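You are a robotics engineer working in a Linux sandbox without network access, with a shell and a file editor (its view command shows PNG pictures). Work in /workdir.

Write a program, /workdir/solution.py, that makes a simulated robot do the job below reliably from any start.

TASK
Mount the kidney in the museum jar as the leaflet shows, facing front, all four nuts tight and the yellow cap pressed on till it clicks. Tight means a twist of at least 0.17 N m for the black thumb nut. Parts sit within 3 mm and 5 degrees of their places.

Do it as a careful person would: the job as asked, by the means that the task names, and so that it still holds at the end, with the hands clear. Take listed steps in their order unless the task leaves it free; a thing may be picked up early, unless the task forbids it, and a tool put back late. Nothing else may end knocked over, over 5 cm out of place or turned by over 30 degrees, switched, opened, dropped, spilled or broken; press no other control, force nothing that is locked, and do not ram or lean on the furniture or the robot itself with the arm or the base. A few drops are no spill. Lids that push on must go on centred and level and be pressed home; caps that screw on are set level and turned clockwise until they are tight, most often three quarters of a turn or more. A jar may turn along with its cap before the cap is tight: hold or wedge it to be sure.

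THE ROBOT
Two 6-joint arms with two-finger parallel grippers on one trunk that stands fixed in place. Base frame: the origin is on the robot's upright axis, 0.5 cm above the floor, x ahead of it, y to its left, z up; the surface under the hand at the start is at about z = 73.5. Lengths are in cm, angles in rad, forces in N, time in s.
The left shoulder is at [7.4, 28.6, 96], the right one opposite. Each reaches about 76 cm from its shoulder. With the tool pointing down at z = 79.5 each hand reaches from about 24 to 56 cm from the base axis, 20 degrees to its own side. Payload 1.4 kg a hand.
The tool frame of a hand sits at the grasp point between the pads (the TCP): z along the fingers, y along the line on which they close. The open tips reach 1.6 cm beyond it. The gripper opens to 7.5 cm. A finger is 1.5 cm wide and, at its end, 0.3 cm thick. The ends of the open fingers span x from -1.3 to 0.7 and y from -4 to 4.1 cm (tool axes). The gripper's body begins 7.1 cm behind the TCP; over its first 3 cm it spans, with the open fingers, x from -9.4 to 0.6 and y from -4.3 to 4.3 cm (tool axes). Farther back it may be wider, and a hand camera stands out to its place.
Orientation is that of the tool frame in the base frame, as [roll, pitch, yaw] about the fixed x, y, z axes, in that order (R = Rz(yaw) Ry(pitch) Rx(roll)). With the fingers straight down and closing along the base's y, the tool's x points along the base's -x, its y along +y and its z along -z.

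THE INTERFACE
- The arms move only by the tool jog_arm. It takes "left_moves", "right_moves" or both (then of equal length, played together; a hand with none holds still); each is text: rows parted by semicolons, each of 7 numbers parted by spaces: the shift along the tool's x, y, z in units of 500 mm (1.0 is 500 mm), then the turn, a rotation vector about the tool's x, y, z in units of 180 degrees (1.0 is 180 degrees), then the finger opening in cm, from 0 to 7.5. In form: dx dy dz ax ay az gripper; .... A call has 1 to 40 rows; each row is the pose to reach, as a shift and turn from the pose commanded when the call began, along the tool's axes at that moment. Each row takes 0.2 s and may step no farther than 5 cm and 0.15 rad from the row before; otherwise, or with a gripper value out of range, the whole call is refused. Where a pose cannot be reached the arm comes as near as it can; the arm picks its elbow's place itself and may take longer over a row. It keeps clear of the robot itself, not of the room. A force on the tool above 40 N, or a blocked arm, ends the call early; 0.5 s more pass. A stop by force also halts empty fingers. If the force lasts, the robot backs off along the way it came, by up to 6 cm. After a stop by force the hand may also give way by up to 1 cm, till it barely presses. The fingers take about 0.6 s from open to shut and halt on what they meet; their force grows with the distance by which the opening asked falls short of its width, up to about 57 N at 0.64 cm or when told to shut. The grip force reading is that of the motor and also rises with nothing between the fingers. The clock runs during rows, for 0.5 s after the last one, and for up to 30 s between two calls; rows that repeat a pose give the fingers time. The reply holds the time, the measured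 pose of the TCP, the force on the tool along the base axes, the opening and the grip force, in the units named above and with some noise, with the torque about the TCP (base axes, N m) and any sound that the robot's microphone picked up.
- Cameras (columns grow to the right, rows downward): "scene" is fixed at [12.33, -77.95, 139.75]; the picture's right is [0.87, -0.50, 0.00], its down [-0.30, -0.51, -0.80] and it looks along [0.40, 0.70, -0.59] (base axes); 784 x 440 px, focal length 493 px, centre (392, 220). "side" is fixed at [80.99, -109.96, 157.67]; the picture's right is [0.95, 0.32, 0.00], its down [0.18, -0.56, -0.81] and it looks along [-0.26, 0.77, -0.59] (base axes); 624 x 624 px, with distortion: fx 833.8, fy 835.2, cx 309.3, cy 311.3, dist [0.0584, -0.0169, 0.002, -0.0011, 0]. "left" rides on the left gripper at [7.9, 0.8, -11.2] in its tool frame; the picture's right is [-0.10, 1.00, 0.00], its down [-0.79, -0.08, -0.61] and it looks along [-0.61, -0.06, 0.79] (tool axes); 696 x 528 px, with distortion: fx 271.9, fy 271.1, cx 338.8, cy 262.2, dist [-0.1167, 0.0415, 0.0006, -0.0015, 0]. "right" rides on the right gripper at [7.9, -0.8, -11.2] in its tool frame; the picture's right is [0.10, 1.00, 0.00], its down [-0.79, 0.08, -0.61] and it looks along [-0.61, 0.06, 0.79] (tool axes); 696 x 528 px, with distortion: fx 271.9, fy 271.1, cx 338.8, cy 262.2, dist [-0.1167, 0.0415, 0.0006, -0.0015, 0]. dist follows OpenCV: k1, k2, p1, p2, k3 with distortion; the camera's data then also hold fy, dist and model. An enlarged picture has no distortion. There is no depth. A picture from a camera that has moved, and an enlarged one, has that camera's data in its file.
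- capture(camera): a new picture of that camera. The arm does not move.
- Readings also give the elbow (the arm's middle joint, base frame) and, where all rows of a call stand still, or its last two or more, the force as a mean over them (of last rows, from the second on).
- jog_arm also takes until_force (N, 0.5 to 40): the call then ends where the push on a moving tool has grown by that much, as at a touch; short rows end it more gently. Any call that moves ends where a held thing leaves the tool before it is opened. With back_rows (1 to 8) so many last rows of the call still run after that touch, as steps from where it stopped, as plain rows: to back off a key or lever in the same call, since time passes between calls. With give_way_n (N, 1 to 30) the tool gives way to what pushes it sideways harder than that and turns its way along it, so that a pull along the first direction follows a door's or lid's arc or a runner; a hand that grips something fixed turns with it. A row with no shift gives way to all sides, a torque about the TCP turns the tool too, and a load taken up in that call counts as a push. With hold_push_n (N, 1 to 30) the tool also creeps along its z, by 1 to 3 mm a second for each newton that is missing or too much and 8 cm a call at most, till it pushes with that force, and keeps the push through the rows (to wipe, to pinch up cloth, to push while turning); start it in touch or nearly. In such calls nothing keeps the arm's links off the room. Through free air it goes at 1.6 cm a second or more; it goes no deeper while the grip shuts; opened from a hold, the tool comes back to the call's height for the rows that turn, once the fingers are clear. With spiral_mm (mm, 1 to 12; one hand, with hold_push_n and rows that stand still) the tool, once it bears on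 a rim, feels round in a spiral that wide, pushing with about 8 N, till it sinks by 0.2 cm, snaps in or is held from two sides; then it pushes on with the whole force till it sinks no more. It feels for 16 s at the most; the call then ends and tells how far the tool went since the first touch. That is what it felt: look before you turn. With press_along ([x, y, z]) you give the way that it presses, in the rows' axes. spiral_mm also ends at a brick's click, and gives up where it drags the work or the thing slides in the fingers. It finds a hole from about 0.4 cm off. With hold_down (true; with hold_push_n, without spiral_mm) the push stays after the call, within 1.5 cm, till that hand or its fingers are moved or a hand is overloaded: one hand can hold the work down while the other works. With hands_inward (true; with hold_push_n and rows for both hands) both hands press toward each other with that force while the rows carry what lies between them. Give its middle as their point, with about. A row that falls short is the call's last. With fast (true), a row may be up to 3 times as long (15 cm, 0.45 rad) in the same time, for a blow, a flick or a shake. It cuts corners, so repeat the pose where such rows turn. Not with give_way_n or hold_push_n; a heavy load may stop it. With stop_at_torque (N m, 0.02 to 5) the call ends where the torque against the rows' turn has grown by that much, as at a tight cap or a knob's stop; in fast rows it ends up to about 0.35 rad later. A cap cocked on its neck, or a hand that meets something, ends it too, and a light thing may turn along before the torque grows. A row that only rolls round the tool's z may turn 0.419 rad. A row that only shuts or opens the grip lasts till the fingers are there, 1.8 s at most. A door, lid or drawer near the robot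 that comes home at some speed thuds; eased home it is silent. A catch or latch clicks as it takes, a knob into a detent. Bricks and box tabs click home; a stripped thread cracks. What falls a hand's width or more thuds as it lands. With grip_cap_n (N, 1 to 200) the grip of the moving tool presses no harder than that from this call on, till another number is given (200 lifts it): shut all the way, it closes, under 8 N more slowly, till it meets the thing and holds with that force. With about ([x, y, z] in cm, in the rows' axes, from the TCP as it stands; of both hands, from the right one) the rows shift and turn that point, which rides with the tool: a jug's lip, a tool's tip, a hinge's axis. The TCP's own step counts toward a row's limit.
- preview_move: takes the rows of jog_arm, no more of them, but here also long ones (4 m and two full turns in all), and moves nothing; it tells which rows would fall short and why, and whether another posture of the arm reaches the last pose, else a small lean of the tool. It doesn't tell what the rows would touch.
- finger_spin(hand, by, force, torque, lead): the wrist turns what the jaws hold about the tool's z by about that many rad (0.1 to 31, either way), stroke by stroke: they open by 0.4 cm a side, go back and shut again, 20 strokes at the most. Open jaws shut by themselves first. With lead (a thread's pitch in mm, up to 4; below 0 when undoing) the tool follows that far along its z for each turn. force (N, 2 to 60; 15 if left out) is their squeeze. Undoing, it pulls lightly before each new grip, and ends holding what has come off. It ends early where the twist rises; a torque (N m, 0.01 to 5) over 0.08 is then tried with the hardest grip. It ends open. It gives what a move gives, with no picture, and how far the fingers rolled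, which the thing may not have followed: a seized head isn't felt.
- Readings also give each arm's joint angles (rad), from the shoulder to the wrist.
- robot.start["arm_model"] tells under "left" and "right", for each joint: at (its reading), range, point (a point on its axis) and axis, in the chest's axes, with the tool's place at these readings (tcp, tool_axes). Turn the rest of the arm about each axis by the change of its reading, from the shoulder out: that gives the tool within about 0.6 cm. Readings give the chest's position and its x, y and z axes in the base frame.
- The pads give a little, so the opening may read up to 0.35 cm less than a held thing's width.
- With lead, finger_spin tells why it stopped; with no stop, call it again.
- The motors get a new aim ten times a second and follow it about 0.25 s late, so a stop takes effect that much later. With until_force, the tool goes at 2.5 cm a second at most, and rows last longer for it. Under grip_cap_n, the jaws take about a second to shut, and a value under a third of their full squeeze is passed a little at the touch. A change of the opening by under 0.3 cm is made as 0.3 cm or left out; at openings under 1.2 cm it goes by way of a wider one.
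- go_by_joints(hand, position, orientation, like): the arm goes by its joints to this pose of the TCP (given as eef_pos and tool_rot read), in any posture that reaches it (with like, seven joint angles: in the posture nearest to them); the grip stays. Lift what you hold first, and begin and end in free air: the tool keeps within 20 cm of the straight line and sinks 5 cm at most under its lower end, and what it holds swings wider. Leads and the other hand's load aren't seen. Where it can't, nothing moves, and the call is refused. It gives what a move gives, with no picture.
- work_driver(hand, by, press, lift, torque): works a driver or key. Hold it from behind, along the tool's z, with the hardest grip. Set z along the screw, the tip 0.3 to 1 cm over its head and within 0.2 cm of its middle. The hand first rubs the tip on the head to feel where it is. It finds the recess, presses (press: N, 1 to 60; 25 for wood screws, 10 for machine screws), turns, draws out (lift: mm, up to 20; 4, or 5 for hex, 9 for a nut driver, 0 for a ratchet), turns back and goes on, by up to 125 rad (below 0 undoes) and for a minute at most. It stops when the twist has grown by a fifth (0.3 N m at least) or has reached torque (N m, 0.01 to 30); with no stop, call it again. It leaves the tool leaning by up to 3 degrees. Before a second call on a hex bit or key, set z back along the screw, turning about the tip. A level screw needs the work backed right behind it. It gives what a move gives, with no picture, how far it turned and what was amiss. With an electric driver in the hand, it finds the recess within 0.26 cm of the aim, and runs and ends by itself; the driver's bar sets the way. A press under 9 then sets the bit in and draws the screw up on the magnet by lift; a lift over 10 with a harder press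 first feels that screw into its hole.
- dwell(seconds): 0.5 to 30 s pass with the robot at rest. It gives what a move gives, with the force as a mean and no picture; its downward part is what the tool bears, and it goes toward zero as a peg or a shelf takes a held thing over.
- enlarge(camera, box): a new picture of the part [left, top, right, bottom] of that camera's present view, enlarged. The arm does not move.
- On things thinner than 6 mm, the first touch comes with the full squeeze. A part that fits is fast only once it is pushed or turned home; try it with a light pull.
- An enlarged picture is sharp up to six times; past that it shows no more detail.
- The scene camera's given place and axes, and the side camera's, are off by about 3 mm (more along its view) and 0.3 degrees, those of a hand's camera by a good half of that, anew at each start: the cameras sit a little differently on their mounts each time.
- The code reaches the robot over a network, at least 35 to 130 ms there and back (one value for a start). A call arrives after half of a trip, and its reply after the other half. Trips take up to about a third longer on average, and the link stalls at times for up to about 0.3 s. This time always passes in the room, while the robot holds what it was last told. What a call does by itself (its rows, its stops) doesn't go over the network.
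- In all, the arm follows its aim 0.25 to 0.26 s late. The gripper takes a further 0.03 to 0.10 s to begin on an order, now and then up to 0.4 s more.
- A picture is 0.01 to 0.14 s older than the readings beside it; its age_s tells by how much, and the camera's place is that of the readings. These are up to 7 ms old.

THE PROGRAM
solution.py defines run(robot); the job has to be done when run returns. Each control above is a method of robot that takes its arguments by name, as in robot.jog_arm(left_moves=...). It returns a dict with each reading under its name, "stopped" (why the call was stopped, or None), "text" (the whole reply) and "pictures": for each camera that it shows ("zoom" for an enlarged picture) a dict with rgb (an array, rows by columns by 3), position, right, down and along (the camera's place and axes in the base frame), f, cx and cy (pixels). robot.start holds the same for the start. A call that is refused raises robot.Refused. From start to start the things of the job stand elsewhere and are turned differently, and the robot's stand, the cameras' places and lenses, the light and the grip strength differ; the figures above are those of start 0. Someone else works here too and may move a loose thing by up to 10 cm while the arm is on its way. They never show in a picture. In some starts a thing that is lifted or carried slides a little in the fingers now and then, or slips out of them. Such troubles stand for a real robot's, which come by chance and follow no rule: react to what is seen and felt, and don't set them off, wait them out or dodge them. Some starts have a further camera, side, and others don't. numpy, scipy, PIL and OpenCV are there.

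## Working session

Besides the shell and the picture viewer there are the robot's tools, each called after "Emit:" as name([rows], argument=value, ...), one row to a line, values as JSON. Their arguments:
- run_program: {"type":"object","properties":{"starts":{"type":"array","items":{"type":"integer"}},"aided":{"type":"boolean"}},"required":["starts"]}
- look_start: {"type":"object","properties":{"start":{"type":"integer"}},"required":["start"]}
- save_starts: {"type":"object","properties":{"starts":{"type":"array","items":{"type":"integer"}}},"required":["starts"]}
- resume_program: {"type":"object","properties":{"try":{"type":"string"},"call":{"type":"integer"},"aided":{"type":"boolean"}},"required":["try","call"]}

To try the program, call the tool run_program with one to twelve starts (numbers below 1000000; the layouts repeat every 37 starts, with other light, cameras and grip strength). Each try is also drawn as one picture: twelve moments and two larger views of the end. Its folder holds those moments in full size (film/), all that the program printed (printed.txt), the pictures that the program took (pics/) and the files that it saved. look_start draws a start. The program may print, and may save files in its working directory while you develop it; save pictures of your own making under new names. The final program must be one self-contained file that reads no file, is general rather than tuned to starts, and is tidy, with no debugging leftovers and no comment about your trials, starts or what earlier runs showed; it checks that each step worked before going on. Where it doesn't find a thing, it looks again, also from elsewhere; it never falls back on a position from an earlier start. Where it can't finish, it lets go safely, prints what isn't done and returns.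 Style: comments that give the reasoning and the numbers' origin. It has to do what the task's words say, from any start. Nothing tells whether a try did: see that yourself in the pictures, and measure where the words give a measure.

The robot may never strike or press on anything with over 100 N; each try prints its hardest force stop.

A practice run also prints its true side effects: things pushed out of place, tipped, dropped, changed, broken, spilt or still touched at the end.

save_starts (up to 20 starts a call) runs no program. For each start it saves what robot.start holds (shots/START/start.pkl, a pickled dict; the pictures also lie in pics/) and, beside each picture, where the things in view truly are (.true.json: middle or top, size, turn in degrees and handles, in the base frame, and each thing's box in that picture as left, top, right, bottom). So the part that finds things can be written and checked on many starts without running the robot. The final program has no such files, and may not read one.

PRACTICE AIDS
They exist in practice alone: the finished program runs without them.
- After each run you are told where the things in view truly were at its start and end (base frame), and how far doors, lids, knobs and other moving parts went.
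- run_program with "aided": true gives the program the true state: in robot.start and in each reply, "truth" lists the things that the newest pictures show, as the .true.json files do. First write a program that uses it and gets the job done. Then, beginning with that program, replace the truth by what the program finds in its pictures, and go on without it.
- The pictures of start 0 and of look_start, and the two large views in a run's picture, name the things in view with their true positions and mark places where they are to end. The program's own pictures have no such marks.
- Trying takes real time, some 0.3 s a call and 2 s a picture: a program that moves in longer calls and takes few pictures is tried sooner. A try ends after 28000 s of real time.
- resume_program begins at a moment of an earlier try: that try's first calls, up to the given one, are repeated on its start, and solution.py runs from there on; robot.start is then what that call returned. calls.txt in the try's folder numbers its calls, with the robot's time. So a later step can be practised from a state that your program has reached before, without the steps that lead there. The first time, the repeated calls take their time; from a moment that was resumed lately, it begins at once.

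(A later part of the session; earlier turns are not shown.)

```bash
cd /workdir && wc -l p/*.py src/*.py && cat p/1_base.py p/2_shapes.py
```

```text
   154 p/1_base.py
   250 p/2_shapes.py
   443 p/3_vision.py
   187 p/4_arms.py
   232 p/5_bench.py
   181 p/6_hands.py
   142 p/7_push.py
   267 p/8_job.py
   123 p/9_dev.py
    37 src/arm1.py
    30 src/d.py
    18 src/dev.py
    39 src/e1.py
    34 src/e2.py
    34 src/e3.py
     8 src/e4.py
    26 src/e5.py
    27 src/feas.py
    44 src/fing.py
    24 src/geo1.py
    50 src/geo2.py
   106 src/kin0.py
    15 src/lay.py
    28 src/plan.py
   161 src/vis0.py
  2660 total
"""Mount the kidney in the museum jar, in the order of the leaflet.

HEADER
"""
import re
from dataclasses import dataclass, replace
from functools import lru_cache

import cv2
import numpy as np
from scipy.linalg import block_diag
from scipy.spatial import ConvexHull
from scipy.spatial.distance import cdist
from scipy.spatial.transform import Rotation

DEG = np.pi / 180


class Trouble(Exception):
    """A step did not work out."""


# ---------------------------------------------------------------------------
# Poses are 4 x 4 matrices. These helpers broadcast over arrays of them.
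# ---------------------------------------------------------------------------

def shift(x=0.0, y=0.0, z=0.0):
    p = np.stack(np.broadcast_arrays(x, y, z), -1)
    T = np.tile(np.eye(4), p.shape[:-1] + (1, 1))
    T[..., :3, 3] = p
    return T


def turn(axis, angle):
    i, j = {"x": (1, 2), "y": (2, 0), "z": (0, 1)}[axis]
    T = np.tile(np.eye(4), np.shape(angle) + (1, 1))
    T[..., i, i] = T[..., j, j] = np.cos(angle)
    T[..., j, i] = np.sin(angle)
    T[..., i, j] = -np.sin(angle)
    return T


inv = np.linalg.inv


def apply(T, points):
    """Points (n x 3) carried by a pose, or by each of several poses."""
    return np.asarray(points, float) @ np.swapaxes(T[..., :3, :3], -1, -2) + T[..., None, :3, 3]


def nudge(T, step):
    """T after a shift and a rotation vector, both in its own axes."""
    D = shift(*step[:3])
    D[:3, :3] = Rotation.from_rotvec(step[3:]).as_matrix()
    return T @ D


def gap(A, B):
    """The step that nudges A into B."""
    D = inv(A) @ B
    return np.r_[D[:3, 3], Rotation.from_matrix(D[:3, :3]).as_rotvec()]


def norm(v):
    return np.linalg.norm(v, axis=-1)


def unit(v):
    return np.asarray(v, float) / np.maximum(norm(v), 1e-12)[..., None]


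def yaw_of(T):
    return np.arctan2(T[..., 1, 0], T[..., 0, 0])


def wrap(angle):
    return (angle + np.pi) % (2 * np.pi) - np.pi


def grid(*values):
    """All combinations of the given values, one to a row."""
    return np.stack(np.meshgrid(*values, indexing="ij"), -1).reshape(-1, len(values)).astype(float)


# ---------------------------------------------------------------------------
# Kinematics. Lengths and limits are those of robot.start["arm_model"], with
# each joint counted from the posture in which the upper arm stands upright and
# the forearm and the hand point straight ahead.
# ---------------------------------------------------------------------------

SHOULDERS = {"left": shift(6, 30, 96), "right": shift(6, -30, 96)}
JOINTS = [("z", (0, 0, 0)), ("y", (2, 0, 0)), ("y", (0, 0, 26.4)),
          ("y", (24.5, 0, 6)), ("z", (7.4, 0, 0)), ("x", (0, 0, 0))]
WRIST_TO_TOOL = shift(16.63, 0, -4.4) @ turn("y", np.pi / 2)
LOWEST = np.array([-2.5, -1.535, -1.535, -1.535, -1.535, -2.059])
HIGHEST = np.array([2.5, 2.059, 1.483, 1.535, 1.535, 2.059])
PAD = (-0.05, 0.0, 1.0)    # the middle of a fingertip's gripping face, in tool axes
PAD_HEIGHT = 0.78          # how far the tip's lowest corner lies under it, at 25 to 55 degrees of lean


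def links(q):
    """The frames of the six joints and of the tool, seen from the shoulder."""
    T, frames = np.eye(4), []
    for i, (axis, offset) in enumerate(JOINTS):
        T = T @ shift(*offset) @ turn(axis, q[..., i])
        frames.append(T)
    return frames + [T @ WRIST_TO_TOOL]


def forward(q):
    return links(q)[-1]


def inverse(T):
    """Joint angles (elbow up) for tool poses seen from the shoulder, and the reach left over."""
    W = T @ inv(WRIST_TO_TOOL)
    swing = np.arctan2(W[..., 1, 3], W[..., 0, 3])
    W = turn("z", -swing) @ W
    pitch = np.arctan2(-W[..., 2, 0], W[..., 0, 0])
    out = W[..., 0, 3] - 2 - 7.4 * np.cos(pitch)
    up = W[..., 2, 3] + 7.4 * np.sin(pitch)
    upper, fore, span = 26.4, np.hypot(24.5, 6), np.hypot(out, up)
    bend = np.arccos(np.clip((span ** 2 - upper ** 2 - fore ** 2) / (2 * upper * fore), -1, 1))
    shoulder = np.arctan2(out, up) - np.arctan2(fore * np.sin(bend), upper + fore * np.cos(bend))
    elbow = bend - np.arctan2(24.5, 6)
    q = np.stack([swing, shoulder, elbow, pitch - shoulder - elbow,
                  np.arcsin(np.clip(W[..., 1, 0], -1, 1)), np.arctan2(-W[..., 1, 2], W[..., 1, 1])], -1)
    return q, upper + fore - span


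def jacobian(q, point=(0, 0, 0)):
    """How a point of the tool shifts and turns (shoulder axes) with each joint."""
    *frames, tool = links(q)
    axes = np.array([F[:3, "xyz".index(axis)] for F, (axis, _) in zip(frames, JOINTS)])
    levers = apply(tool, [point]) - [F[:3, 3] for F in frames]
    return np.vstack([np.cross(axes, levers).T, axes.T])


def weight_torques(q):
    """What the arm's own weight puts on each joint (N m), from rough masses of its links."""
    frames = links(q)
    p = [F[..., :3, 3] / 100 for F in frames]
    masses = [(1, 1.2, (p[1] + p[2]) / 2), (2, 0.9, (p[2] + p[3]) / 2),
              (3, 0.8, 0.3 * p[3] + 0.7 * p[4]), (5, 0.8, p[5] + 0.08 * frames[5][..., :3, 0])]
    return np.stack([sum((np.cross(at - p[j], [0, 0, -9.8 * kg]) * frames[j][..., :3, "xyz".index(axis)]).sum(-1)
                         for link, kg, at in masses if link >= j)
                     for j, (axis, _) in enumerate(JOINTS)], -1)


def leaning(heading, lean):
    """A tool with its pads at the origin, closing level, leant from straight down toward a heading."""
    return turn("z", heading) @ turn("y", np.pi - lean) @ inv(shift(*PAD))


# ---------------------------------------------------------------------------
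# Shapes. Sizes in cm, measured on close-up pictures from several sides. Each
# thing has its origin under its middle, x along its long side and z up; the
# jar's label and the kidney face -y.
# ---------------------------------------------------------------------------

# How an outline shows: the change of colour from outside to inside (zeros: any
# change), and the grey levels a pixel at which it counts as clear.
LOOKS = {"dark": ([-1 / 3] * 3, 3.0), "bright": ([1 / 3] * 3, 3.0), "red": ([1, -0.5, -0.5], 5.0),
         "blue": ([-0.8, -0.2, 1], 3.0), "yellow": ([0.5, 0.5, -1], 5.0), "wood": ([1, 0, -0.7], 3.0),
         "plain": ([0, 0, 0], 2.5), "steel": ([0, 0, 0], 5.0), "glass": ([0, 0, 0], 1.3)}

STUDS = np.array([[-6.8, 3.9], [6.8, -3.9], [6.8, 3.9], [-6.8, -3.9]])   # crosswise, as nuts are tightened
STUD_TOP = 16.73
JAR_FLOOR = 2.2
FLANGE_TOP = 14.0
FRONT_GROOVE, REAR_GROOVE = 0.355, 1.955      # y of their middles; they are 0.62 wide
SHEET_HEIGHT = 11.2
GASKET_THICKNESS, LID_THICKNESS = 0.4, 0.8
LID_TOP = FLANGE_TOP + GASKET_THICKNESS + LID_THICKNESS
NECK_TOP = 2.8
REST_HEIGHT = 1.4
NUT_HEIGHT = 1.4
THREAD_START, PITCH = 0.48, 0.08              # a nut slides down its stud to this height over the lid; M5
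CAP_HEIGHT = 1.6
CAP_DEPTH, CAP_SNAP = 1.28, 0.12              # how far the cap goes over the neck, and the last of that under force


def both(half):
    return -half, half


def lathe(profile, x=0.0, y=0.0, n=32):
    """Points on upright circles, given as (radius, z)."""
    a = np.arange(n) * 2 * np.pi / n
    return np.vstack([np.c_[x + r * np.cos(a), y + r * np.sin(a), np.full(n, z)] for r, z in profile])


def rectangle(half_x, half_y, z):
    return grid(both(half_x), both(half_y), [z])[[0, 1, 3, 2]]


class Shape:
    """Edges to look for, solids that hide what lies behind them, and boxes to keep clear of."""

    def __init__(self):
        self.edges = np.zeros((0, 18))
        self.solids = []
        self.boxes = []
        self.points = np.zeros((0, 3))
        self.push_places = []      # (x, y, z, heading into the face), on the left half; the right one mirrors it
        self.friction_radius = 0   # the mean distance of its underside from its middle

    def add(self, edges, look, weight, crease):
        """Edges are (end, end, normal, normal). Facets of a round side make no crease."""
        tint, level = LOOKS[look]
        rows = [np.r_[a, b, m, n, tint, level, weight, crease * (np.dot(m, n) < 0.6)] for a, b, m, n in edges]
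        self.edges = np.vstack([self.edges, rows])

    def convex(self, points, look=None, weight=1.0, crease=0.0, solid=True, above=-np.inf):
        """A convex part. Edges no higher than `above` are left out: shadows blur them."""
        hull = ConvexHull(points)
        planes = hull.equations
        if solid:
            self.solids.append(np.unique(planes.round(5), axis=0))
        if look:
            edges = [(*points[np.delete(hull.simplices[i], k)], planes[i, :3], planes[j, :3])
                     for i, neighbours in enumerate(hull.neighbors) for k, j in enumerate(neighbours)
                     if j > i and planes[i, :3] @ planes[j, :3] < 0.99999]
            self.add([e for e in edges if max(e[0][2], e[1][2]) > above + 1e-3], look, weight, crease)

    def opening(self, rim, look, weight=1.0, crease=1.0):
        """The rim of a hole in a top face."""
        edges = []
        for a, b in zip(rim, np.roll(rim, -1, 0)):
            wall = unit(np.cross(b - a, [0, 0, 1]))
            edges.append((a, b, [0, 0, 1], wall * np.sign(wall @ (rim.mean(0) - a))))
        self.add(edges, look, weight, crease)

    def box(self, x, y, z):
        """Room that the thing takes up. Returns the corners; points every 1.5 cm mark the box's edges."""
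        self.boxes.append(np.sort([x, y, z]))
        points = grid(*[np.linspace(a, b, int(abs(b - a) / 1.5) + 2) for a, b in (x, y, z)])
        on_faces = sum(np.isin(points[:, i], ends) for i, ends in enumerate((x, y, z)))
        self.points = np.vstack([self.points, points[on_faces >= 2]])
        return grid(x, y, z)


def jar_shape():
    s = Shape()
    s.push_places = [(-9, y, 0.95, 0) for y in (-5.3, 0, 5.3)]
    s.push_places += [(x, -6.5 * way, 0.95, way * np.pi / 2) for x in (-7.8, -2) for way in (-1, 1)]
    s.friction_radius = 8
    s.box(both(9), both(6.5), (0, 1.52))
    s.box(both(5.8), both(3.4), (1.52, FLANGE_TOP))
    s.convex(np.vstack([grid(both(9), both(6.38), (0.12, 1.4)), grid(both(8.88), both(6.5), (0.12, 1.4)),
                        grid(both(8.88), both(6.38), (0, 1.52))]), "dark", above=0.12)
    s.convex(s.box(both(8.2), both(5.3), (13.2, FLANGE_TOP)), "glass", 0.7, 0.5, solid=False)
    for x in (-5.2, -4.6), (4.6, 5.2):
        for a, b in (-0.46, 0.04), (0.67, 1.64), (2.27, 2.8):
            s.convex(np.vstack([grid(x, (a, b), (JAR_FLOOR, 13.1)), grid(x, (a + 0.2, b - 0.2), [13.71])]),
                     "plain", 0.6, 0.5)
    for x, y in STUDS:
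        s.box((x - 0.25, x + 0.25), (y - 0.25, y + 0.25), (FLANGE_TOP, STUD_TOP))
        s.convex(lathe([(0.25, FLANGE_TOP), (0.25, STUD_TOP - 0.17), (0.14, STUD_TOP)], x, y, 16), "steel", 1.5)
    return s


def holder_shape():
    s = Shape()
    s.push_places = [(-6.38, y, 2.4, 0) for y in (-3.35, -1.45, 2.65, 4.55)]
    s.push_places += [(-5.7, y, 2.4, way * np.pi / 2) for y, way in ((-4, 1), (-0.83, -1), (5.18, -1))]
    s.friction_radius = 6
    s.convex(s.box(both(7), both(6), (0, 0.78)), "wood", crease=0.5, above=0)
    for x in (-6.38, -3.62), (3.62, 6.38):
        for y in (-4.0, -2.73), (-2.06, -0.83), (2.0, 3.28), (3.94, 5.18):
            s.convex(s.box(x, y, (0.78, 3.38)), "steel", 0.5, 1.0, above=0.78)
    return s


def plate_shape():
    s = Shape()
    s.convex(s.box(both(5.1), both(0.22), (0, SHEET_HEIGHT)), "blue", crease=0.3)
    return s


def mount_shape():
    s = Shape()
    s.convex(s.box(both(5.1), both(0.23), (0, SHEET_HEIGHT)), "glass", crease=0.6, solid=False)
    s.box((-3, 1.05), (-2.05, -0.23), (1.6, 9.6))
    s.box((-2, 0.6), (-1.2, -0.23), (1.0, 10.2))
    s.box((1, 3.5), (-1.2, -0.23), (1.0, 7.4))
    # The kidney is a low dome on this outline (x, z). It is known less well than the glass.
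    outline = np.array([(-3, 5.6), (-2.92, 7.4), (-2.5, 9), (-1.5, 10), (-0.45, 10.22), (0.5, 10), (1.05, 9.2),
                        (1, 2), (0.55, 1.25), (-0.4, 0.98), (-1.5, 1.2), (-2.45, 2.2), (-2.92, 3.8)])
    middle = np.array([-1, 5.6])
    s.convex(np.vstack([np.insert(middle + (outline - middle) * scale, 1, y, axis=1) for y, scale in
                        ((-0.23, 1), (-0.9, (0.97, 0.98)), (-1.6, (0.7, 0.9)), (-2.05, (0.25, 0.7)))]), "red", 0.3)
    return s


def gasket_shape():
    s = Shape()
    z = (0, GASKET_THICKNESS)
    s.convex(s.box(both(8.2), both(5.3), z), "red", crease=0.3, solid=False)
    s.opening(rectangle(5.19, 2.8, GASKET_THICKNESS), "red", crease=0.3)
    for side in -1, 1:
        s.convex(grid(both(8.2), (2.8 * side, 5.3 * side), z))
        s.convex(grid((5.19 * side, 8.2 * side), both(5.3), z))
    for x, y in STUDS:
        s.opening(lathe([(0.3, GASKET_THICKNESS)], x, y), "red", 2.0)
    return s


def rest_shape():
    s = Shape()
    s.box(both(3.6), both(1.2), (0, 0.8))
    for x in (-5, -3.6), (3.6, 5):
        s.convex(s.box(x, both(6.2), (0, REST_HEIGHT)))
    return s


def lid_shape():
    s = Shape()
    s.convex(s.box(both(8.2), both(5.3), (0, LID_THICKNESS)), "glass", crease=0.7, solid=False)
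    s.box(both(1), both(1), (LID_THICKNESS, NECK_TOP))
    s.convex(lathe([(1.0, LID_THICKNESS), (1.0, NECK_TOP)]), "steel", 2.0, 1.0)
    s.opening(lathe([(0.58, NECK_TOP)]), "steel", 2.0)
    for x, y in STUDS:
        s.opening(lathe([(0.32, LID_THICKNESS)], x, y), "glass")
    return s


def nut_shape():
    s = Shape()
    s.box(both(1.1), both(1.1), (0, NUT_HEIGHT))
    s.convex(lathe([(0.75, 0), (0.75, 0.45)]), "dark", 0.7)
    s.convex(lathe([(1.17, 0.42), (1.28, 0.52), (1.28, 1.2), (1.17, 1.3)]), "dark", 0.5)
    s.convex(lathe([(1.17, 1.3), (1.17, NUT_HEIGHT)]), "plain", 1.0, 1.0, above=1.3)      # its top shines grey
    s.opening(lathe([(0.275, NUT_HEIGHT)]), "bright", 2.0)
    return s


def cap_shape():
    s = Shape()
    s.box(both(1.2), both(1.2), (0, CAP_HEIGHT))
    s.convex(lathe([(1.35, 0), (1.35, 1.5), (1.25, CAP_HEIGHT)]), "yellow")
    return s


# A finger from its tip to its root: tool z, the x of its two edges, and its thickness.
FINGER = np.array([(1.6, -0.55, 0.45, 0.22), (0, -1.75, 0.65, 0.48), (-1, -2.45, 0.67, 0.65), (-3, -3.9, 0.75, 1.33),
                   (-4.4, -5.3, 0.85, 1.85), (-5.7, -9.3, 1.0, 2.4), (-9, -9.4, 1.0, 2.4)])


def finger_outline(opening):
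    """The fingertips as the hand's own camera sees them: the mean over many mountings of the camera."""
    s = Shape()
    path = np.array([(-2.39, 0, -0.94), (-1.74, 0, 0.08), (-0.49, 0, 1.44), (0.47, 0.02, 1.47), (0.61, 0.23, 1.45),
                     (0.64, 0.46, 0.03), (0.66, 0.69, -1.34), (0.72, 1.31, -3.01)]) + [-0.04, opening / 2, -0.02]
    for side in -1, 1:
        for a, b in zip(path * [1, side, 1], path[1:] * [1, side, 1]):
            to_eye = unit([7.9, 0, -11.2] - a)
            out = 0.1 * side * unit(np.cross(to_eye, b - a))
            s.add([(a, b, out + to_eye, out - to_eye)], "dark", 1, 0)
    return s


@lru_cache
def hand_shape(opening):
    """What of a hand hides things, with 1 mm to spare."""
    s = Shape()
    for side in -1, 1:
        for part in FINGER[:3], FINGER[2:5], FINGER[4:]:
            s.convex(np.vstack([grid((a - 0.1, b + 0.1), side * (opening / 2 + np.array([-0.1, t + 0.1])), [z + 0.1])
                                for z, a, b, t in part]))
    s.convex(grid((-9.4, 0.8), both(4.6), (-6.3, -10.1)))
    s.convex(grid((-8, -1.2), both(3.3), (-10, -24)))
    s.convex(grid((-1.2, 7), both(1.2), (-11.8, -13)))
    s.convex(grid((6.9, 10.1), both(2), (-10.7, -13.9)))
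    return s


@lru_cache
def hand_balls(opening):
    """A hand as balls (x, y, z, radius): points on the fingers, then body, motor and camera."""
    balls = []
    for z in 1.6, 1.0, 0.4, -0.3, -1, -1.8, -2.6, -3.5, -4.4, -5.1, -5.7, -7.3, -9:
        a, b, thickness = (np.interp(-z, -FINGER[:, 0], FINGER[:, i]) for i in (1, 2, 3))
        y = opening / 2 + np.array([0, thickness])
        balls.append(grid(np.linspace(a, b, min(int(b - a) + 2, 6)), np.r_[y, -y], [z], [0]))
    return np.vstack(balls + [grid((-7.8, -4.4, -1), (-2.7, 0, 2.7), [-8.6], [1.8]),
                              grid([-4.4], [0], (-11.5, -15), [3.4]),
                              [(1.5, 0, -12, 1), (4.5, 0, -12, 1), (8.3, 0, -12, 2)]])


# The wrist in the frame of the fourth joint and the forearm in that of the third, as balls.
WRIST_BALLS = np.array([(0, 0, 0, 4.2), (3.7, 0, 1.5, 4), (7.4, 0, 3, 4), (7.4, 0, 0, 3.5)])
FOREARM_BALLS = np.array([(0, 0, 0, 5.5)] + [(x, 0, 6, 4) for x in (4, 8, 12, 16, 20)])


def arm_shape(q):
    """What of an arm hides things, seen from its shoulder: upper arm, forearm and wrist."""
    s, frames = Shape(), links(q)
    s.convex(apply(frames[1], grid(both(4.5), both(4.5), (-4, 31))))
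    s.convex(apply(frames[2], grid((-2, 27), both(4), (0, 10))))
    s.convex(apply(frames[3], grid((-3.5, 11), both(4), (-3.5, 7))))
    return s
```

```bash
cd /workdir && cat p/3_vision.py
```

```text
# ---------------------------------------------------------------------------
# The belief: where the things are and how the arms' readings err, as one
# Gaussian that each picture sharpens (an iterated Kalman filter). The things
# thus double as calibration targets for the arms.
# ---------------------------------------------------------------------------

SEEN = 0.42        # an outline counts as found from this fit on: wrong places give up to 0.35, right ones 0.6 and more


def on_table(distance, angle):
    """The spread of a pose that can only slide and turn on a level top."""
    return [distance, distance, 0, 0, 0, angle]


class Frame:
    """An uncertain pose that rides on a parent frame."""

    def __init__(self, belief, T, parent, spread):
        self.belief, self.value, self.parent = belief, T, parent
        self.slots = len(belief.covariance) + np.arange(len(spread))
        self.shape = None
        self.placed = True
        belief.covariance = block_diag(belief.covariance, np.diag(np.square(spread)))
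        belief.frames.append(self)

    def local(self):
        return self.value

    def move(self, step):
        self.value = nudge(self.value, step)

    def twists(self):
        """The nudge that each of its numbers gives it."""
        return np.eye(6)

    def chain(self):
        return [self] + (self.parent.chain() if self.parent else [])

    @property
    def known(self):
        return all(frame.placed for frame in self.chain())

    @property
    def pose(self):
        return self.parent.pose @ self.local() if self.parent else self.local()

    def loosen(self, spread):
        self.belief.covariance[self.slots, self.slots] += np.square(spread)


class Thing(Frame):
    def __init__(self, belief, name, shape):
        super().__init__(belief, np.eye(4), None, np.zeros(6))
        self.name, self.shape, self.placed = name, shape, False
        self.round = name in ("nut", "cap")

    def put(self, parent, T, spread):
        """Forget what was known: the thing is now about at T on that parent."""
        self.parent, self.value, self.placed = parent, T, True
        self.belief.covariance[self.slots] = self.belief.covariance[:, self.slots] = 0
        self.loosen(spread)


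class Tool(Frame):
    """The true tool, given the joint readings. Each joint has an offset and some play, and gives under the
    arm's weight; the first one bears no weight, and trails its motor by the backlash of its gears instead."""

    # Sizes, from fits of the hand cameras' true poses to their readings (rad; rad; rad, then rad per N m).
    OFFSET = np.array([0.005, 0.015, 0.015, 0.04, 0.03, 0.06])
    PLAY = np.array([0.8, 0.8, 0.8, 1.5, 2.0, 2.5]) * 1e-3
    GIVE = np.array([2, 0.8, 0.8, 7, 7, 0]) * 1e-3

    def __init__(self, belief, shoulder):
        super().__init__(belief, np.r_[np.zeros(12), self.GIVE], shoulder, np.r_[self.OFFSET, self.PLAY, 0.6 * self.GIVE])
        self.readings = np.zeros(6)
        self.slack = 0.0          # where the first joint lies in its backlash, from -1 to 1

    def loads(self, q):
        return weight_torques(q) + [self.slack, 0, 0, 0, 0, 0]

    def error(self, q):
        offset, play, give = self.value.reshape(3, 6)
        return offset + play + give * self.loads(q)

    def local(self):
        return forward(self.readings + self.error(self.readings))

    def move(self, step):
        self.value = self.value + step

    def twists(self):
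        R = self.local()[:3, :3].T
        J = block_diag(R, R) @ jacobian(self.readings + self.error(self.readings))
        return np.hstack([J, J, J * self.loads(self.readings)])

    def read(self, q):
        """Take new readings. What was learnt of the play fades as the arm moves."""
        kept = np.exp(-np.abs(q - self.readings).max() / 0.1)
        self.slack = np.clip(self.slack - (q - self.readings)[0] / self.GIVE[0], -1, 1)
        self.readings = q
        self.value = self.value * np.repeat([1, kept, 1], 6)
        self.belief.covariance[self.slots[6:12]] *= kept
        self.belief.covariance[:, self.slots[6:12]] *= kept
        self.loosen(np.r_[np.zeros(6), self.PLAY * np.sqrt(1 - kept ** 2), np.zeros(6)])


class View:
    """An enlarged (hence undistorted) picture. It holds good until its camera moves."""

    def __init__(self, picture, camera):
        self.camera, self.rgb, self.f = camera, picture["rgb"], picture["f"]
        self.centre = np.array([picture["cx"], picture["cy"]]) - 0.5
        self.size = np.array(self.rgb.shape[1::-1])
        self.smooth = cv2.GaussianBlur(self.rgb.astype(np.float32), (0, 0), 0.9)

    def project(self, points):
        seen = apply(inv(self.camera.pose), points)
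        return seen[..., :2] / np.maximum(seen[..., 2:], 1e-3) * self.f + self.centre

    def sample(self, pixels):
        u, v = np.moveaxis(pixels.clip(-9, 9999).astype(np.float32), -1, 0)
        return cv2.remap(self.smooth, u, v, cv2.INTER_LINEAR, borderMode=cv2.BORDER_REPLICATE)


class Outline:
    """Points along the edges of a thing that a view should show, and the edges found beside them."""

    SPACING = 5        # pixels between the points
    KEPT = 8           # edges kept for each point

    def __init__(self, view, thing):
        self.view, self.thing = view, thing
        E, W, C = thing.shape.edges, thing.pose, view.camera.pose
        a, b, first, second = E[:, 0:3], E[:, 3:6], E[:, 6:9], E[:, 9:12]
        eye = (inv(W) @ C)[:3, 3]
        facing = [((eye - a) * n).sum(1) > 0 for n in (first, second)]
        rim = facing[0] != facing[1]
        shown = rim | (facing[0] & facing[1] & (E[:, 17] > 0))
        length = norm(view.project(apply(W, a)) - view.project(apply(W, b))).clip(0, 1500) * shown
        ends = np.cumsum(length)
        along = np.arange(self.SPACING / 2, ends[-1], self.SPACING)
        i = np.searchsorted(ends, along)
        points = b[i] + (a[i] - b[i]) * ((ends[i] - along) / length[i])[:, None]
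        outward = unit(np.cross(b[i] - a[i], points - eye))
        outward = outward * np.sign((outward * (first + second)[i]).sum(1))[:, None] @ W[:3, :3].T
        world = apply(W, points)
        pixels = view.project(world)
        pixel_size = norm(world - C[:3, 3])[:, None] / view.f
        good = (pixels > 4).all(1) & (pixels < view.size - 5).all(1)
        good[good] = ~thing.belief.hidden(C[:3, 3], world[good])
        # An outline that runs right beside something nearer would be taken for that one's.
        beside = world + (2.5 * outward + 10 * unit(C[:3, 3] - world)) * pixel_size
        check = good & rim[i]
        good[check] = ~thing.belief.hidden(C[:3, 3], beside[check])
        i = i[good]
        self.points, self.pixels, self.pixel_size = points[good], pixels[good], pixel_size[good, 0]
        self.normals = unit((outward[good] @ C[:3, :3])[:, :2])
        self.tint, self.level = E[i, 12:15] * rim[i, None], E[i, 15]
        self.weight = E[i, 16] * np.where(rim[i], 1, E[i, 17])
        self.stride = np.clip(length[i] / 20, 0.7, 2.5)

    def search(self, reach):
        """Find the strongest edges within `reach` pixels across the outline, averaging along it."""
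        across = np.arange(-reach - 2, reach + 3)
        line = self.pixels[:, None] + self.normals[:, None] * across[:, None]
        tangent = (self.normals[:, ::-1] * [1, -1] * self.stride[:, None])[:, None]
        profile = sum(self.view.sample(line + k * tangent) for k in range(-2, 3)) / 5
        change = (profile[:, :-2] - profile[:, 2:]) / 2
        slope = np.where(self.tint.any(1)[:, None], np.einsum("nsc,nc->ns", change, self.tint), norm(change) / 1.73)
        before, here, after = slope[:, :-2], slope[:, 1:-1], slope[:, 2:]
        peaks = np.where((here > before) & (here >= after) & (here > 0), here, 0)
        places = across[2:-2] + (0.5 * (before - after) / np.minimum(before - 2 * here + after, -1e-6)).clip(-0.5, 0.5)
        best = np.argsort(-peaks, axis=1)[:, :self.KEPT]
        peaks = np.take_along_axis(peaks, best, 1) ** 2
        self.places = np.take_along_axis(places, best, 1)
        self.clarity = peaks / (peaks + self.level[:, None] ** 2 + 0.02 * peaks[:, :1])

    def slopes(self):
        """How far each point moves across the outline (pixels) with each number of the belief."""
        C = self.view.camera.pose
        world = apply(self.thing.pose, self.points)
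        seen = apply(inv(C), world)
        depth = seen[:, 2:]
        pull = np.c_[self.normals, -(self.normals * seen[:, :2] / depth).sum(1)] * self.view.f / depth @ C[:3, :3].T
        return self.thing.belief.slopes(self.thing, self.view.camera, world, pull)

    def matches(self):
        """For each point, how much better an edge lies under it now than a little to its sides (up to 1)."""
        now = ((self.view.project(apply(self.thing.pose, self.points)) - self.pixels) * self.normals).sum(1)
        blur = np.hypot(1.0, 0.02 / self.pixel_size)[:, None]
        chance = np.mean([nearest_edge(self.places, self.clarity, now + k, blur)[1] for k in (-7, -5, 5, 7)])
        return (nearest_edge(self.places, self.clarity, now, blur)[1] - chance) / max(0.8 - chance, 0.3)


def nearest_edge(places, clarity, now, blur):
    """The way to the edge that each point most likely belongs to, and the trust in it."""
    likely = clarity * np.exp(-0.5 * ((places - now[:, None]) / blur) ** 2)
    return (likely * places).sum(1) / (likely.sum(1) + 1e-12) - now, likely.max(1) / (likely.max(1) + 0.25)


class Belief:
    def __init__(self):
        self.frames = []
        self.covariance = np.zeros((0, 0))
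        self.random = np.random.default_rng(0)

    def save(self):
        return self.covariance.copy(), [(f.value, f.parent, f.placed) for f in self.frames]

    def restore(self, saved):
        self.covariance = saved[0].copy()
        for frame, state in zip(self.frames, saved[1]):
            frame.value, frame.parent, frame.placed = state

    def move(self, step):
        for frame in self.frames:
            frame.move(step[frame.slots])

    def hidden(self, eye, points):
        """Which points have a solid between them and the eye."""
        if len(points) > 4000:
            return np.concatenate([self.hidden(eye, part) for part in np.array_split(points, len(points) // 2000)])
        out = np.zeros(len(points), bool)
        for frame in self.frames:
            if frame.known and frame.shape and len(points):
                planes = (np.vstack(frame.shape.solids) @ inv(frame.pose)).astype(np.float32)
                starts = np.cumsum([0] + [len(s) for s in frame.shape.solids[:-1]])
                rate = planes[:, :3] @ (points - eye).astype(np.float32).T + np.float32(1e-9)
                # Solids count 0.1 mm smaller, so that they don't hide their own edges.
                cut = -(planes[:, :3] @ eye + planes[:, 3] + 0.01).astype(np.float32)[:, None] / rate
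                enters = np.maximum.reduceat(np.where(rate < 0, cut, 0), starts).clip(0, None)
                leaves = np.minimum.reduceat(np.where(rate > 0, cut, 1), starts).clip(None, 1)
                out |= ((0 < enters) & (enters < leaves)).any(0)
        return out

    def slopes(self, mover, watcher, points, directions):
        """How far points on one frame move along directions, as seen from another, with each number."""
        J = np.zeros((len(points), len(self.covariance)))
        for frame in set(mover.chain()) ^ set(watcher.chain()):
            W = frame.pose
            local = np.c_[directions @ W[:3, :3], np.cross(points - W[:3, 3], directions) @ W[:3, :3]]
            J[:, frame.slots] = local @ frame.twists() * (1 if frame in mover.chain() else -1)
        return J

    def measure(self, slopes, misses, spread):
        """Take in measurements, each good to `spread`, that exceed what was believed by `misses`."""
        PJ = self.covariance @ slopes.T
        gain = PJ @ inv(slopes @ PJ + np.eye(len(slopes)) * spread ** 2)
        self.move(gain @ misses)
        self.covariance = self.covariance - gain @ PJ.T

    def sight(self, thing, camera, place, spread):
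        """Take in that a thing's upright axis passes within `spread` cm of the line of sight to a place."""
        point = np.r_[thing.pose[:2, 3], place[2]]
        across = np.linalg.svd([place - camera.pose[:3, 3]])[2][1:]
        self.measure(self.slopes(thing, camera, np.array([point, point]), across), across @ (place - point), spread)

    def doubt(self, mover, watcher, points=((0, 0, 0),)):
        """The widest standard deviation of points on one frame, as seen from another."""
        widest = 0
        for point in apply(mover.pose, points):
            J = self.slopes(mover, watcher, np.tile(point, (3, 1)), np.eye(3))
            widest = max(widest, np.linalg.eigvalsh(J @ self.covariance @ J.T)[-1])
        return np.sqrt(widest)

    def _hunt(self, A, places, clarity, weight, gone, width, reach):
        """Cross-entropy search, along the ways in which the belief is least sure, for the step that
        lays most points on edges. Steps count in standard deviations; A turns them into pixels."""
        pick = self.random.choice(len(weight), 300, p=weight / weight.sum())
        _, sizes, ways = np.linalg.svd(A[pick], full_matrices=False)
        ways = ways[:max(1, min(10, (sizes > 0.4 * np.sqrt(len(pick))).sum()))]
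        pixels = np.arange(-reach - 1, reach + 2)
        moves = (A[pick] @ ways.T).astype(np.float32)
        blurs = np.geomspace(max(reach / 9, 1.5), 1.3, 9)
        tables = [np.pad((clarity[pick, :, None] * np.exp(-0.5 * ((places[pick, :, None] - pixels[1:-1]) / blur) ** 2))
                         .max(1), ((0, 0), (1, 1))).astype(np.float32).ravel() for blur in blurs]
        rows = np.arange(len(pick)) * len(pixels)
        found = []
        for start in width * np.array([0.3, 0.7, 1.0, 1.4])[:2 + 2 * (reach > 20)]:
            middle, root = np.zeros(len(ways)), np.eye(len(ways)) * start
            for table in tables:
                steps = middle + self.random.standard_normal((800, len(ways))) @ root.T
                at = (steps.astype(np.float32) @ moves.T + (reach + 1.5)).clip(0, len(pixels) - 1).astype(np.int32)
                score = table[rows + at].sum(1) - 0.4 * ((steps + ways @ gone) ** 2).sum(1)
                best = steps[np.argsort(-score)[:40]]
                middle = best[:12].mean(0)
                root = np.linalg.cholesky(np.atleast_2d(np.cov(best.T)) + 0.12 * root @ root.T)
            found.append((score.max(), middle @ ways))
        return max(found, key=lambda f: f[0])[1]

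    def _fit(self, pairs, widths, moved):
        """Lay outlines, given as (view, thing), on their pictures, searching so many standard deviations
        wide in turn. `moved` is how far the mean has come already from where the covariance was centred.
        Returns that anew, and for each outline its fit (0 by chance, 1 at best) and its weight."""
        n = len(moved)
        root = np.linalg.cholesky(self.covariance + 1e-12 * np.eye(n))
        gone, information = np.linalg.solve(root, moved), np.eye(n)
        for width in widths:
            outlines = [o for o in (Outline(*pair) for pair in pairs) if len(o.points) >= 12]
            if not outlines:
                break
            A = np.vstack([o.slopes() for o in outlines]) @ root
            doubt = np.percentile(norm(A), 95) * width
            reach = int(np.clip(2.5 * doubt, 10, 120))
            for o in outlines:
                o.search(reach)
            places, clarity, pixel_size = (np.concatenate([getattr(o, name) for o in outlines])
                                           for name in ("places", "clarity", "pixel_size"))
            # Errors along an outline hang together: count it as 40 free points at most, each good
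            # to 0.6 pixels and to 0.15 mm of the shape.
            weight = np.concatenate([o.weight * min(1, 40 / o.weight.sum()) for o in outlines])
            worth = weight / (0.6 ** 2 + (0.015 / pixel_size) ** 2)
            step = self._hunt(A, places, clarity, weight, gone, width, reach) if doubt > 1.5 else np.zeros(n)
            for blur in np.geomspace(2.2, 0.9, 8):
                way, trust = nearest_edge(places, clarity, A @ step, np.hypot(blur, 0.012 / pixel_size)[:, None])
                weighted = A.T * (worth * trust)
                information = weighted @ A + np.eye(n)
                step = step + np.linalg.solve(information, weighted @ way - step - gone)
            self.move(root @ step)
            gone += step
        self.covariance = root @ np.linalg.solve(information, root.T)
        return root @ gone, {(o.view, o.thing): (np.average(o.matches(), weights=o.weight), o.weight.sum())
                             for o in outlines}

    def observe(self, views, things):
        """Fit things to pictures: one picture after the other, searching wider while an outline fits
        badly, then all outlines that did fit together. Returns for each thing its fit in each view that
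        should show it, best first."""
        prior, moved, fits = self.covariance.copy(), np.zeros(len(self.covariance)), {}
        for view in views:
            before, tries = self.save(), []
            for width in 1, 2, 4:
                self.restore(before)
                step, found = self._fit([(view, thing) for thing in things], (width, 0.3, 0), np.zeros_like(moved))
                tries.append((sum(fit * np.sqrt(weight) for fit, weight in found.values()) / width ** 0.15,
                              step, found, self.save()))
                if all(fit > 0.65 for fit, _ in found.values()):
                    break
            _, step, found, after = max(tries, key=lambda t: t[0])
            fits.update(found)
            good = any(fit > SEEN for fit, _ in found.values())
            self.restore(after if good else before)
            moved += step * good
        self.covariance = prior
        fits.update(self._fit([pair for pair in fits if fits[pair][0] > SEEN], (0, 0), moved)[1])
        return {thing: sorted((fits[v, t][0] for v, t in fits if t is thing), reverse=True) for thing in things}


# ---------------------------------------------------------------------------
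# First guesses, by colour, on a picture laid flat on the table.
# ---------------------------------------------------------------------------

MAP_STEP = 1 / 3
MAP_X, MAP_Y = np.arange(15, 98, MAP_STEP), np.arange(-70, 66, MAP_STEP)     # a little more than the arms reach
YAWS = np.arange(-180, 0, 5) * DEG           # those at which a thing's front is toward the robot

# For each kind: colour, the height at which that shows, half sizes of the patch and of its hole.
PATCHES = {"jar": ("dark", 1.2, (9, 6.5), (5.5, 3.2)), "holder": ("wood", 1.0, (7, 6), (0, 0)),
           "gasket": ("red", 1.8, (8.2, 5.3), (5.2, 2.8)), "lid": (None, 0.7, (8.2, 5.3), (0, 0)),
           "nut": ("dark", 1.0, (1.2, 1.2), (0, 0)), "cap": ("yellow", 1.0, (1.3, 1.3), (0, 0))}


def flatten(view, table, height):
    """A view laid on the level at that height over the table, and which cells of the map it shows."""
    points = grid(MAP_X, MAP_Y, [table.pose[2, 3] + height])
    pixels = view.project(points)
    shown = (pixels > 0).all(1) & (pixels < view.size).all(1)
    shown[shown] = ~table.belief.hidden(view.camera.pose[:3, 3], points[shown])
    shown = shown.reshape(len(MAP_X), len(MAP_Y))
    flat = view.sample(pixels.reshape(len(MAP_X), len(MAP_Y), 2)) + 8
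    if shown.any():
        flat /= np.median(flat[shown], axis=0)       # most of it is grey: this takes out the colour cast
    return flat, shown


def stencil(size, yaw):
    """The x and y, in a thing's own axes, of the cells round it."""
    radius = int((np.hypot(*size) + 2) / MAP_STEP)
    cells = np.arange(-radius, radius + 1) * MAP_STEP
    return apply(turn("z", -yaw), grid(cells, cells, [0]))[:, :2].T.reshape(2, len(cells), -1)


def colour_scores(flat, shown, colour, size, hole):
    """For each yaw and each cell, how much more of a colour a patch there has than its surroundings."""
    flat = np.where(shown[..., None], flat, 1)
    light = flat.mean(2)
    red, green, blue = np.moveaxis(flat, 2, 0) / light
    small = size[0] < 2
    light = light * 80 / cv2.medianBlur((light * 80).clip(1, 255).astype(np.uint8), 25 if small else 121)

    def ramp(value, zero, one):
        return np.clip((value - zero) / (one - zero), 0, 1)

    evidence = shown * {"dark": ramp(light, 0.9, 0.55) * ramp(abs(red - blue), 0.45, 0.25),
                        "red": ramp(red - green, 0.3, 0.5),
                        "yellow": ramp(green - blue, 0.2, 0.45) * ramp(red - green, 0.55, 0.4),
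                        "wood": ramp(red - blue, 0.1, 0.22) * ramp(red - green, 0.45, 0.3)}[colour]
    for yaw in YAWS[:1] if small else YAWS:
        x, y = np.abs(stencil(size, yaw))
        outside = np.hypot(x, y) - size[0] if small else np.maximum(x - size[0], y - size[1])
        patch = (outside < 0) & ~((x < hole[0]) & (y < hole[1]))
        around = (outside > 0.7) & (outside < 2)
        yield cv2.filter2D(evidence.astype(np.float32), -1, patch / patch.sum() - 1.5 * around / around.sum())


def edge_scores(flat, shown, size):
    """For each yaw and each cell, how well edges run along all four sides of a clear rectangle there."""
    light = cv2.GaussianBlur(np.log(flat[..., 0]), (0, 0), 0.8)      # greenish glass shows best in red
    slope = (cv2.Sobel(light, -1, 0, 1) + 1j * cv2.Sobel(light, -1, 1, 0)) / 8
    # Squaring makes an edge count alike from either side; 1 % a cell is a clear edge.
    edges = slope ** 2 / (abs(slope) ** 2 + 0.01 ** 2) * cv2.erode(shown.astype(np.uint8), np.ones((5, 5)))
    for yaw in YAWS:
        x, y = stencil(size, yaw)
        facing = (edges * np.exp(-2j * yaw)).real.astype(np.float32)
        sides = [(1, (abs(x - end) < 0.35) & (abs(y) < size[1])) for end in both(size[0])]
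        sides += [(-1, (abs(y - end) < 0.35) & (abs(x) < size[0])) for end in both(size[1])]
        yield np.prod([cv2.filter2D(sign * facing, -1, side / side.sum()).clip(0.01, 1) for sign, side in sides], 0) ** 0.25


def likeness(view, kind, table):
    colour, height, size, hole = PATCHES[kind]
    flat, shown = flatten(view, table, height)
    scores = colour_scores(flat, shown, colour, size, hole) if colour else edge_scores(flat, shown, size)
    return np.array(list(scores)).clip(0, None), shown


def guesses(views, kind, table, centre):
    """Likely places of that kind of thing, best first, each as (camera, place, yaw). A thing on the table
    shows alike in every view, unlike its picture on the leaflet; and the kit lies round a centre."""
    maps = [likeness(view, kind, table) for view in views]
    accord = sum(np.array([cv2.dilate(s, np.ones((4, 4))) for s in scores]) * shown for scores, shown in maps)
    accord /= sum(shown for _, shown in maps) + 0.5
    accord *= np.exp(-(norm(grid(MAP_X, MAP_Y) - centre) / 50) ** 4).reshape(accord.shape[1:])
    found = []
    for view, (scores, _) in zip(views, maps):
        merit = accord * np.sqrt(scores)
        best = merit.max(0)
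        for i, j in np.argwhere((best == cv2.dilate(best, np.ones((9, 9)))) & (best > 0.01)):
            place = np.array([MAP_X[i], MAP_Y[j], table.pose[2, 3] + PATCHES[kind][1]])
            found.append((best[i, j], view.camera, place, YAWS[merit[:, i, j].argmax()]))
    return [f[1:] for f in sorted(found, key=lambda f: -f[0])]
```

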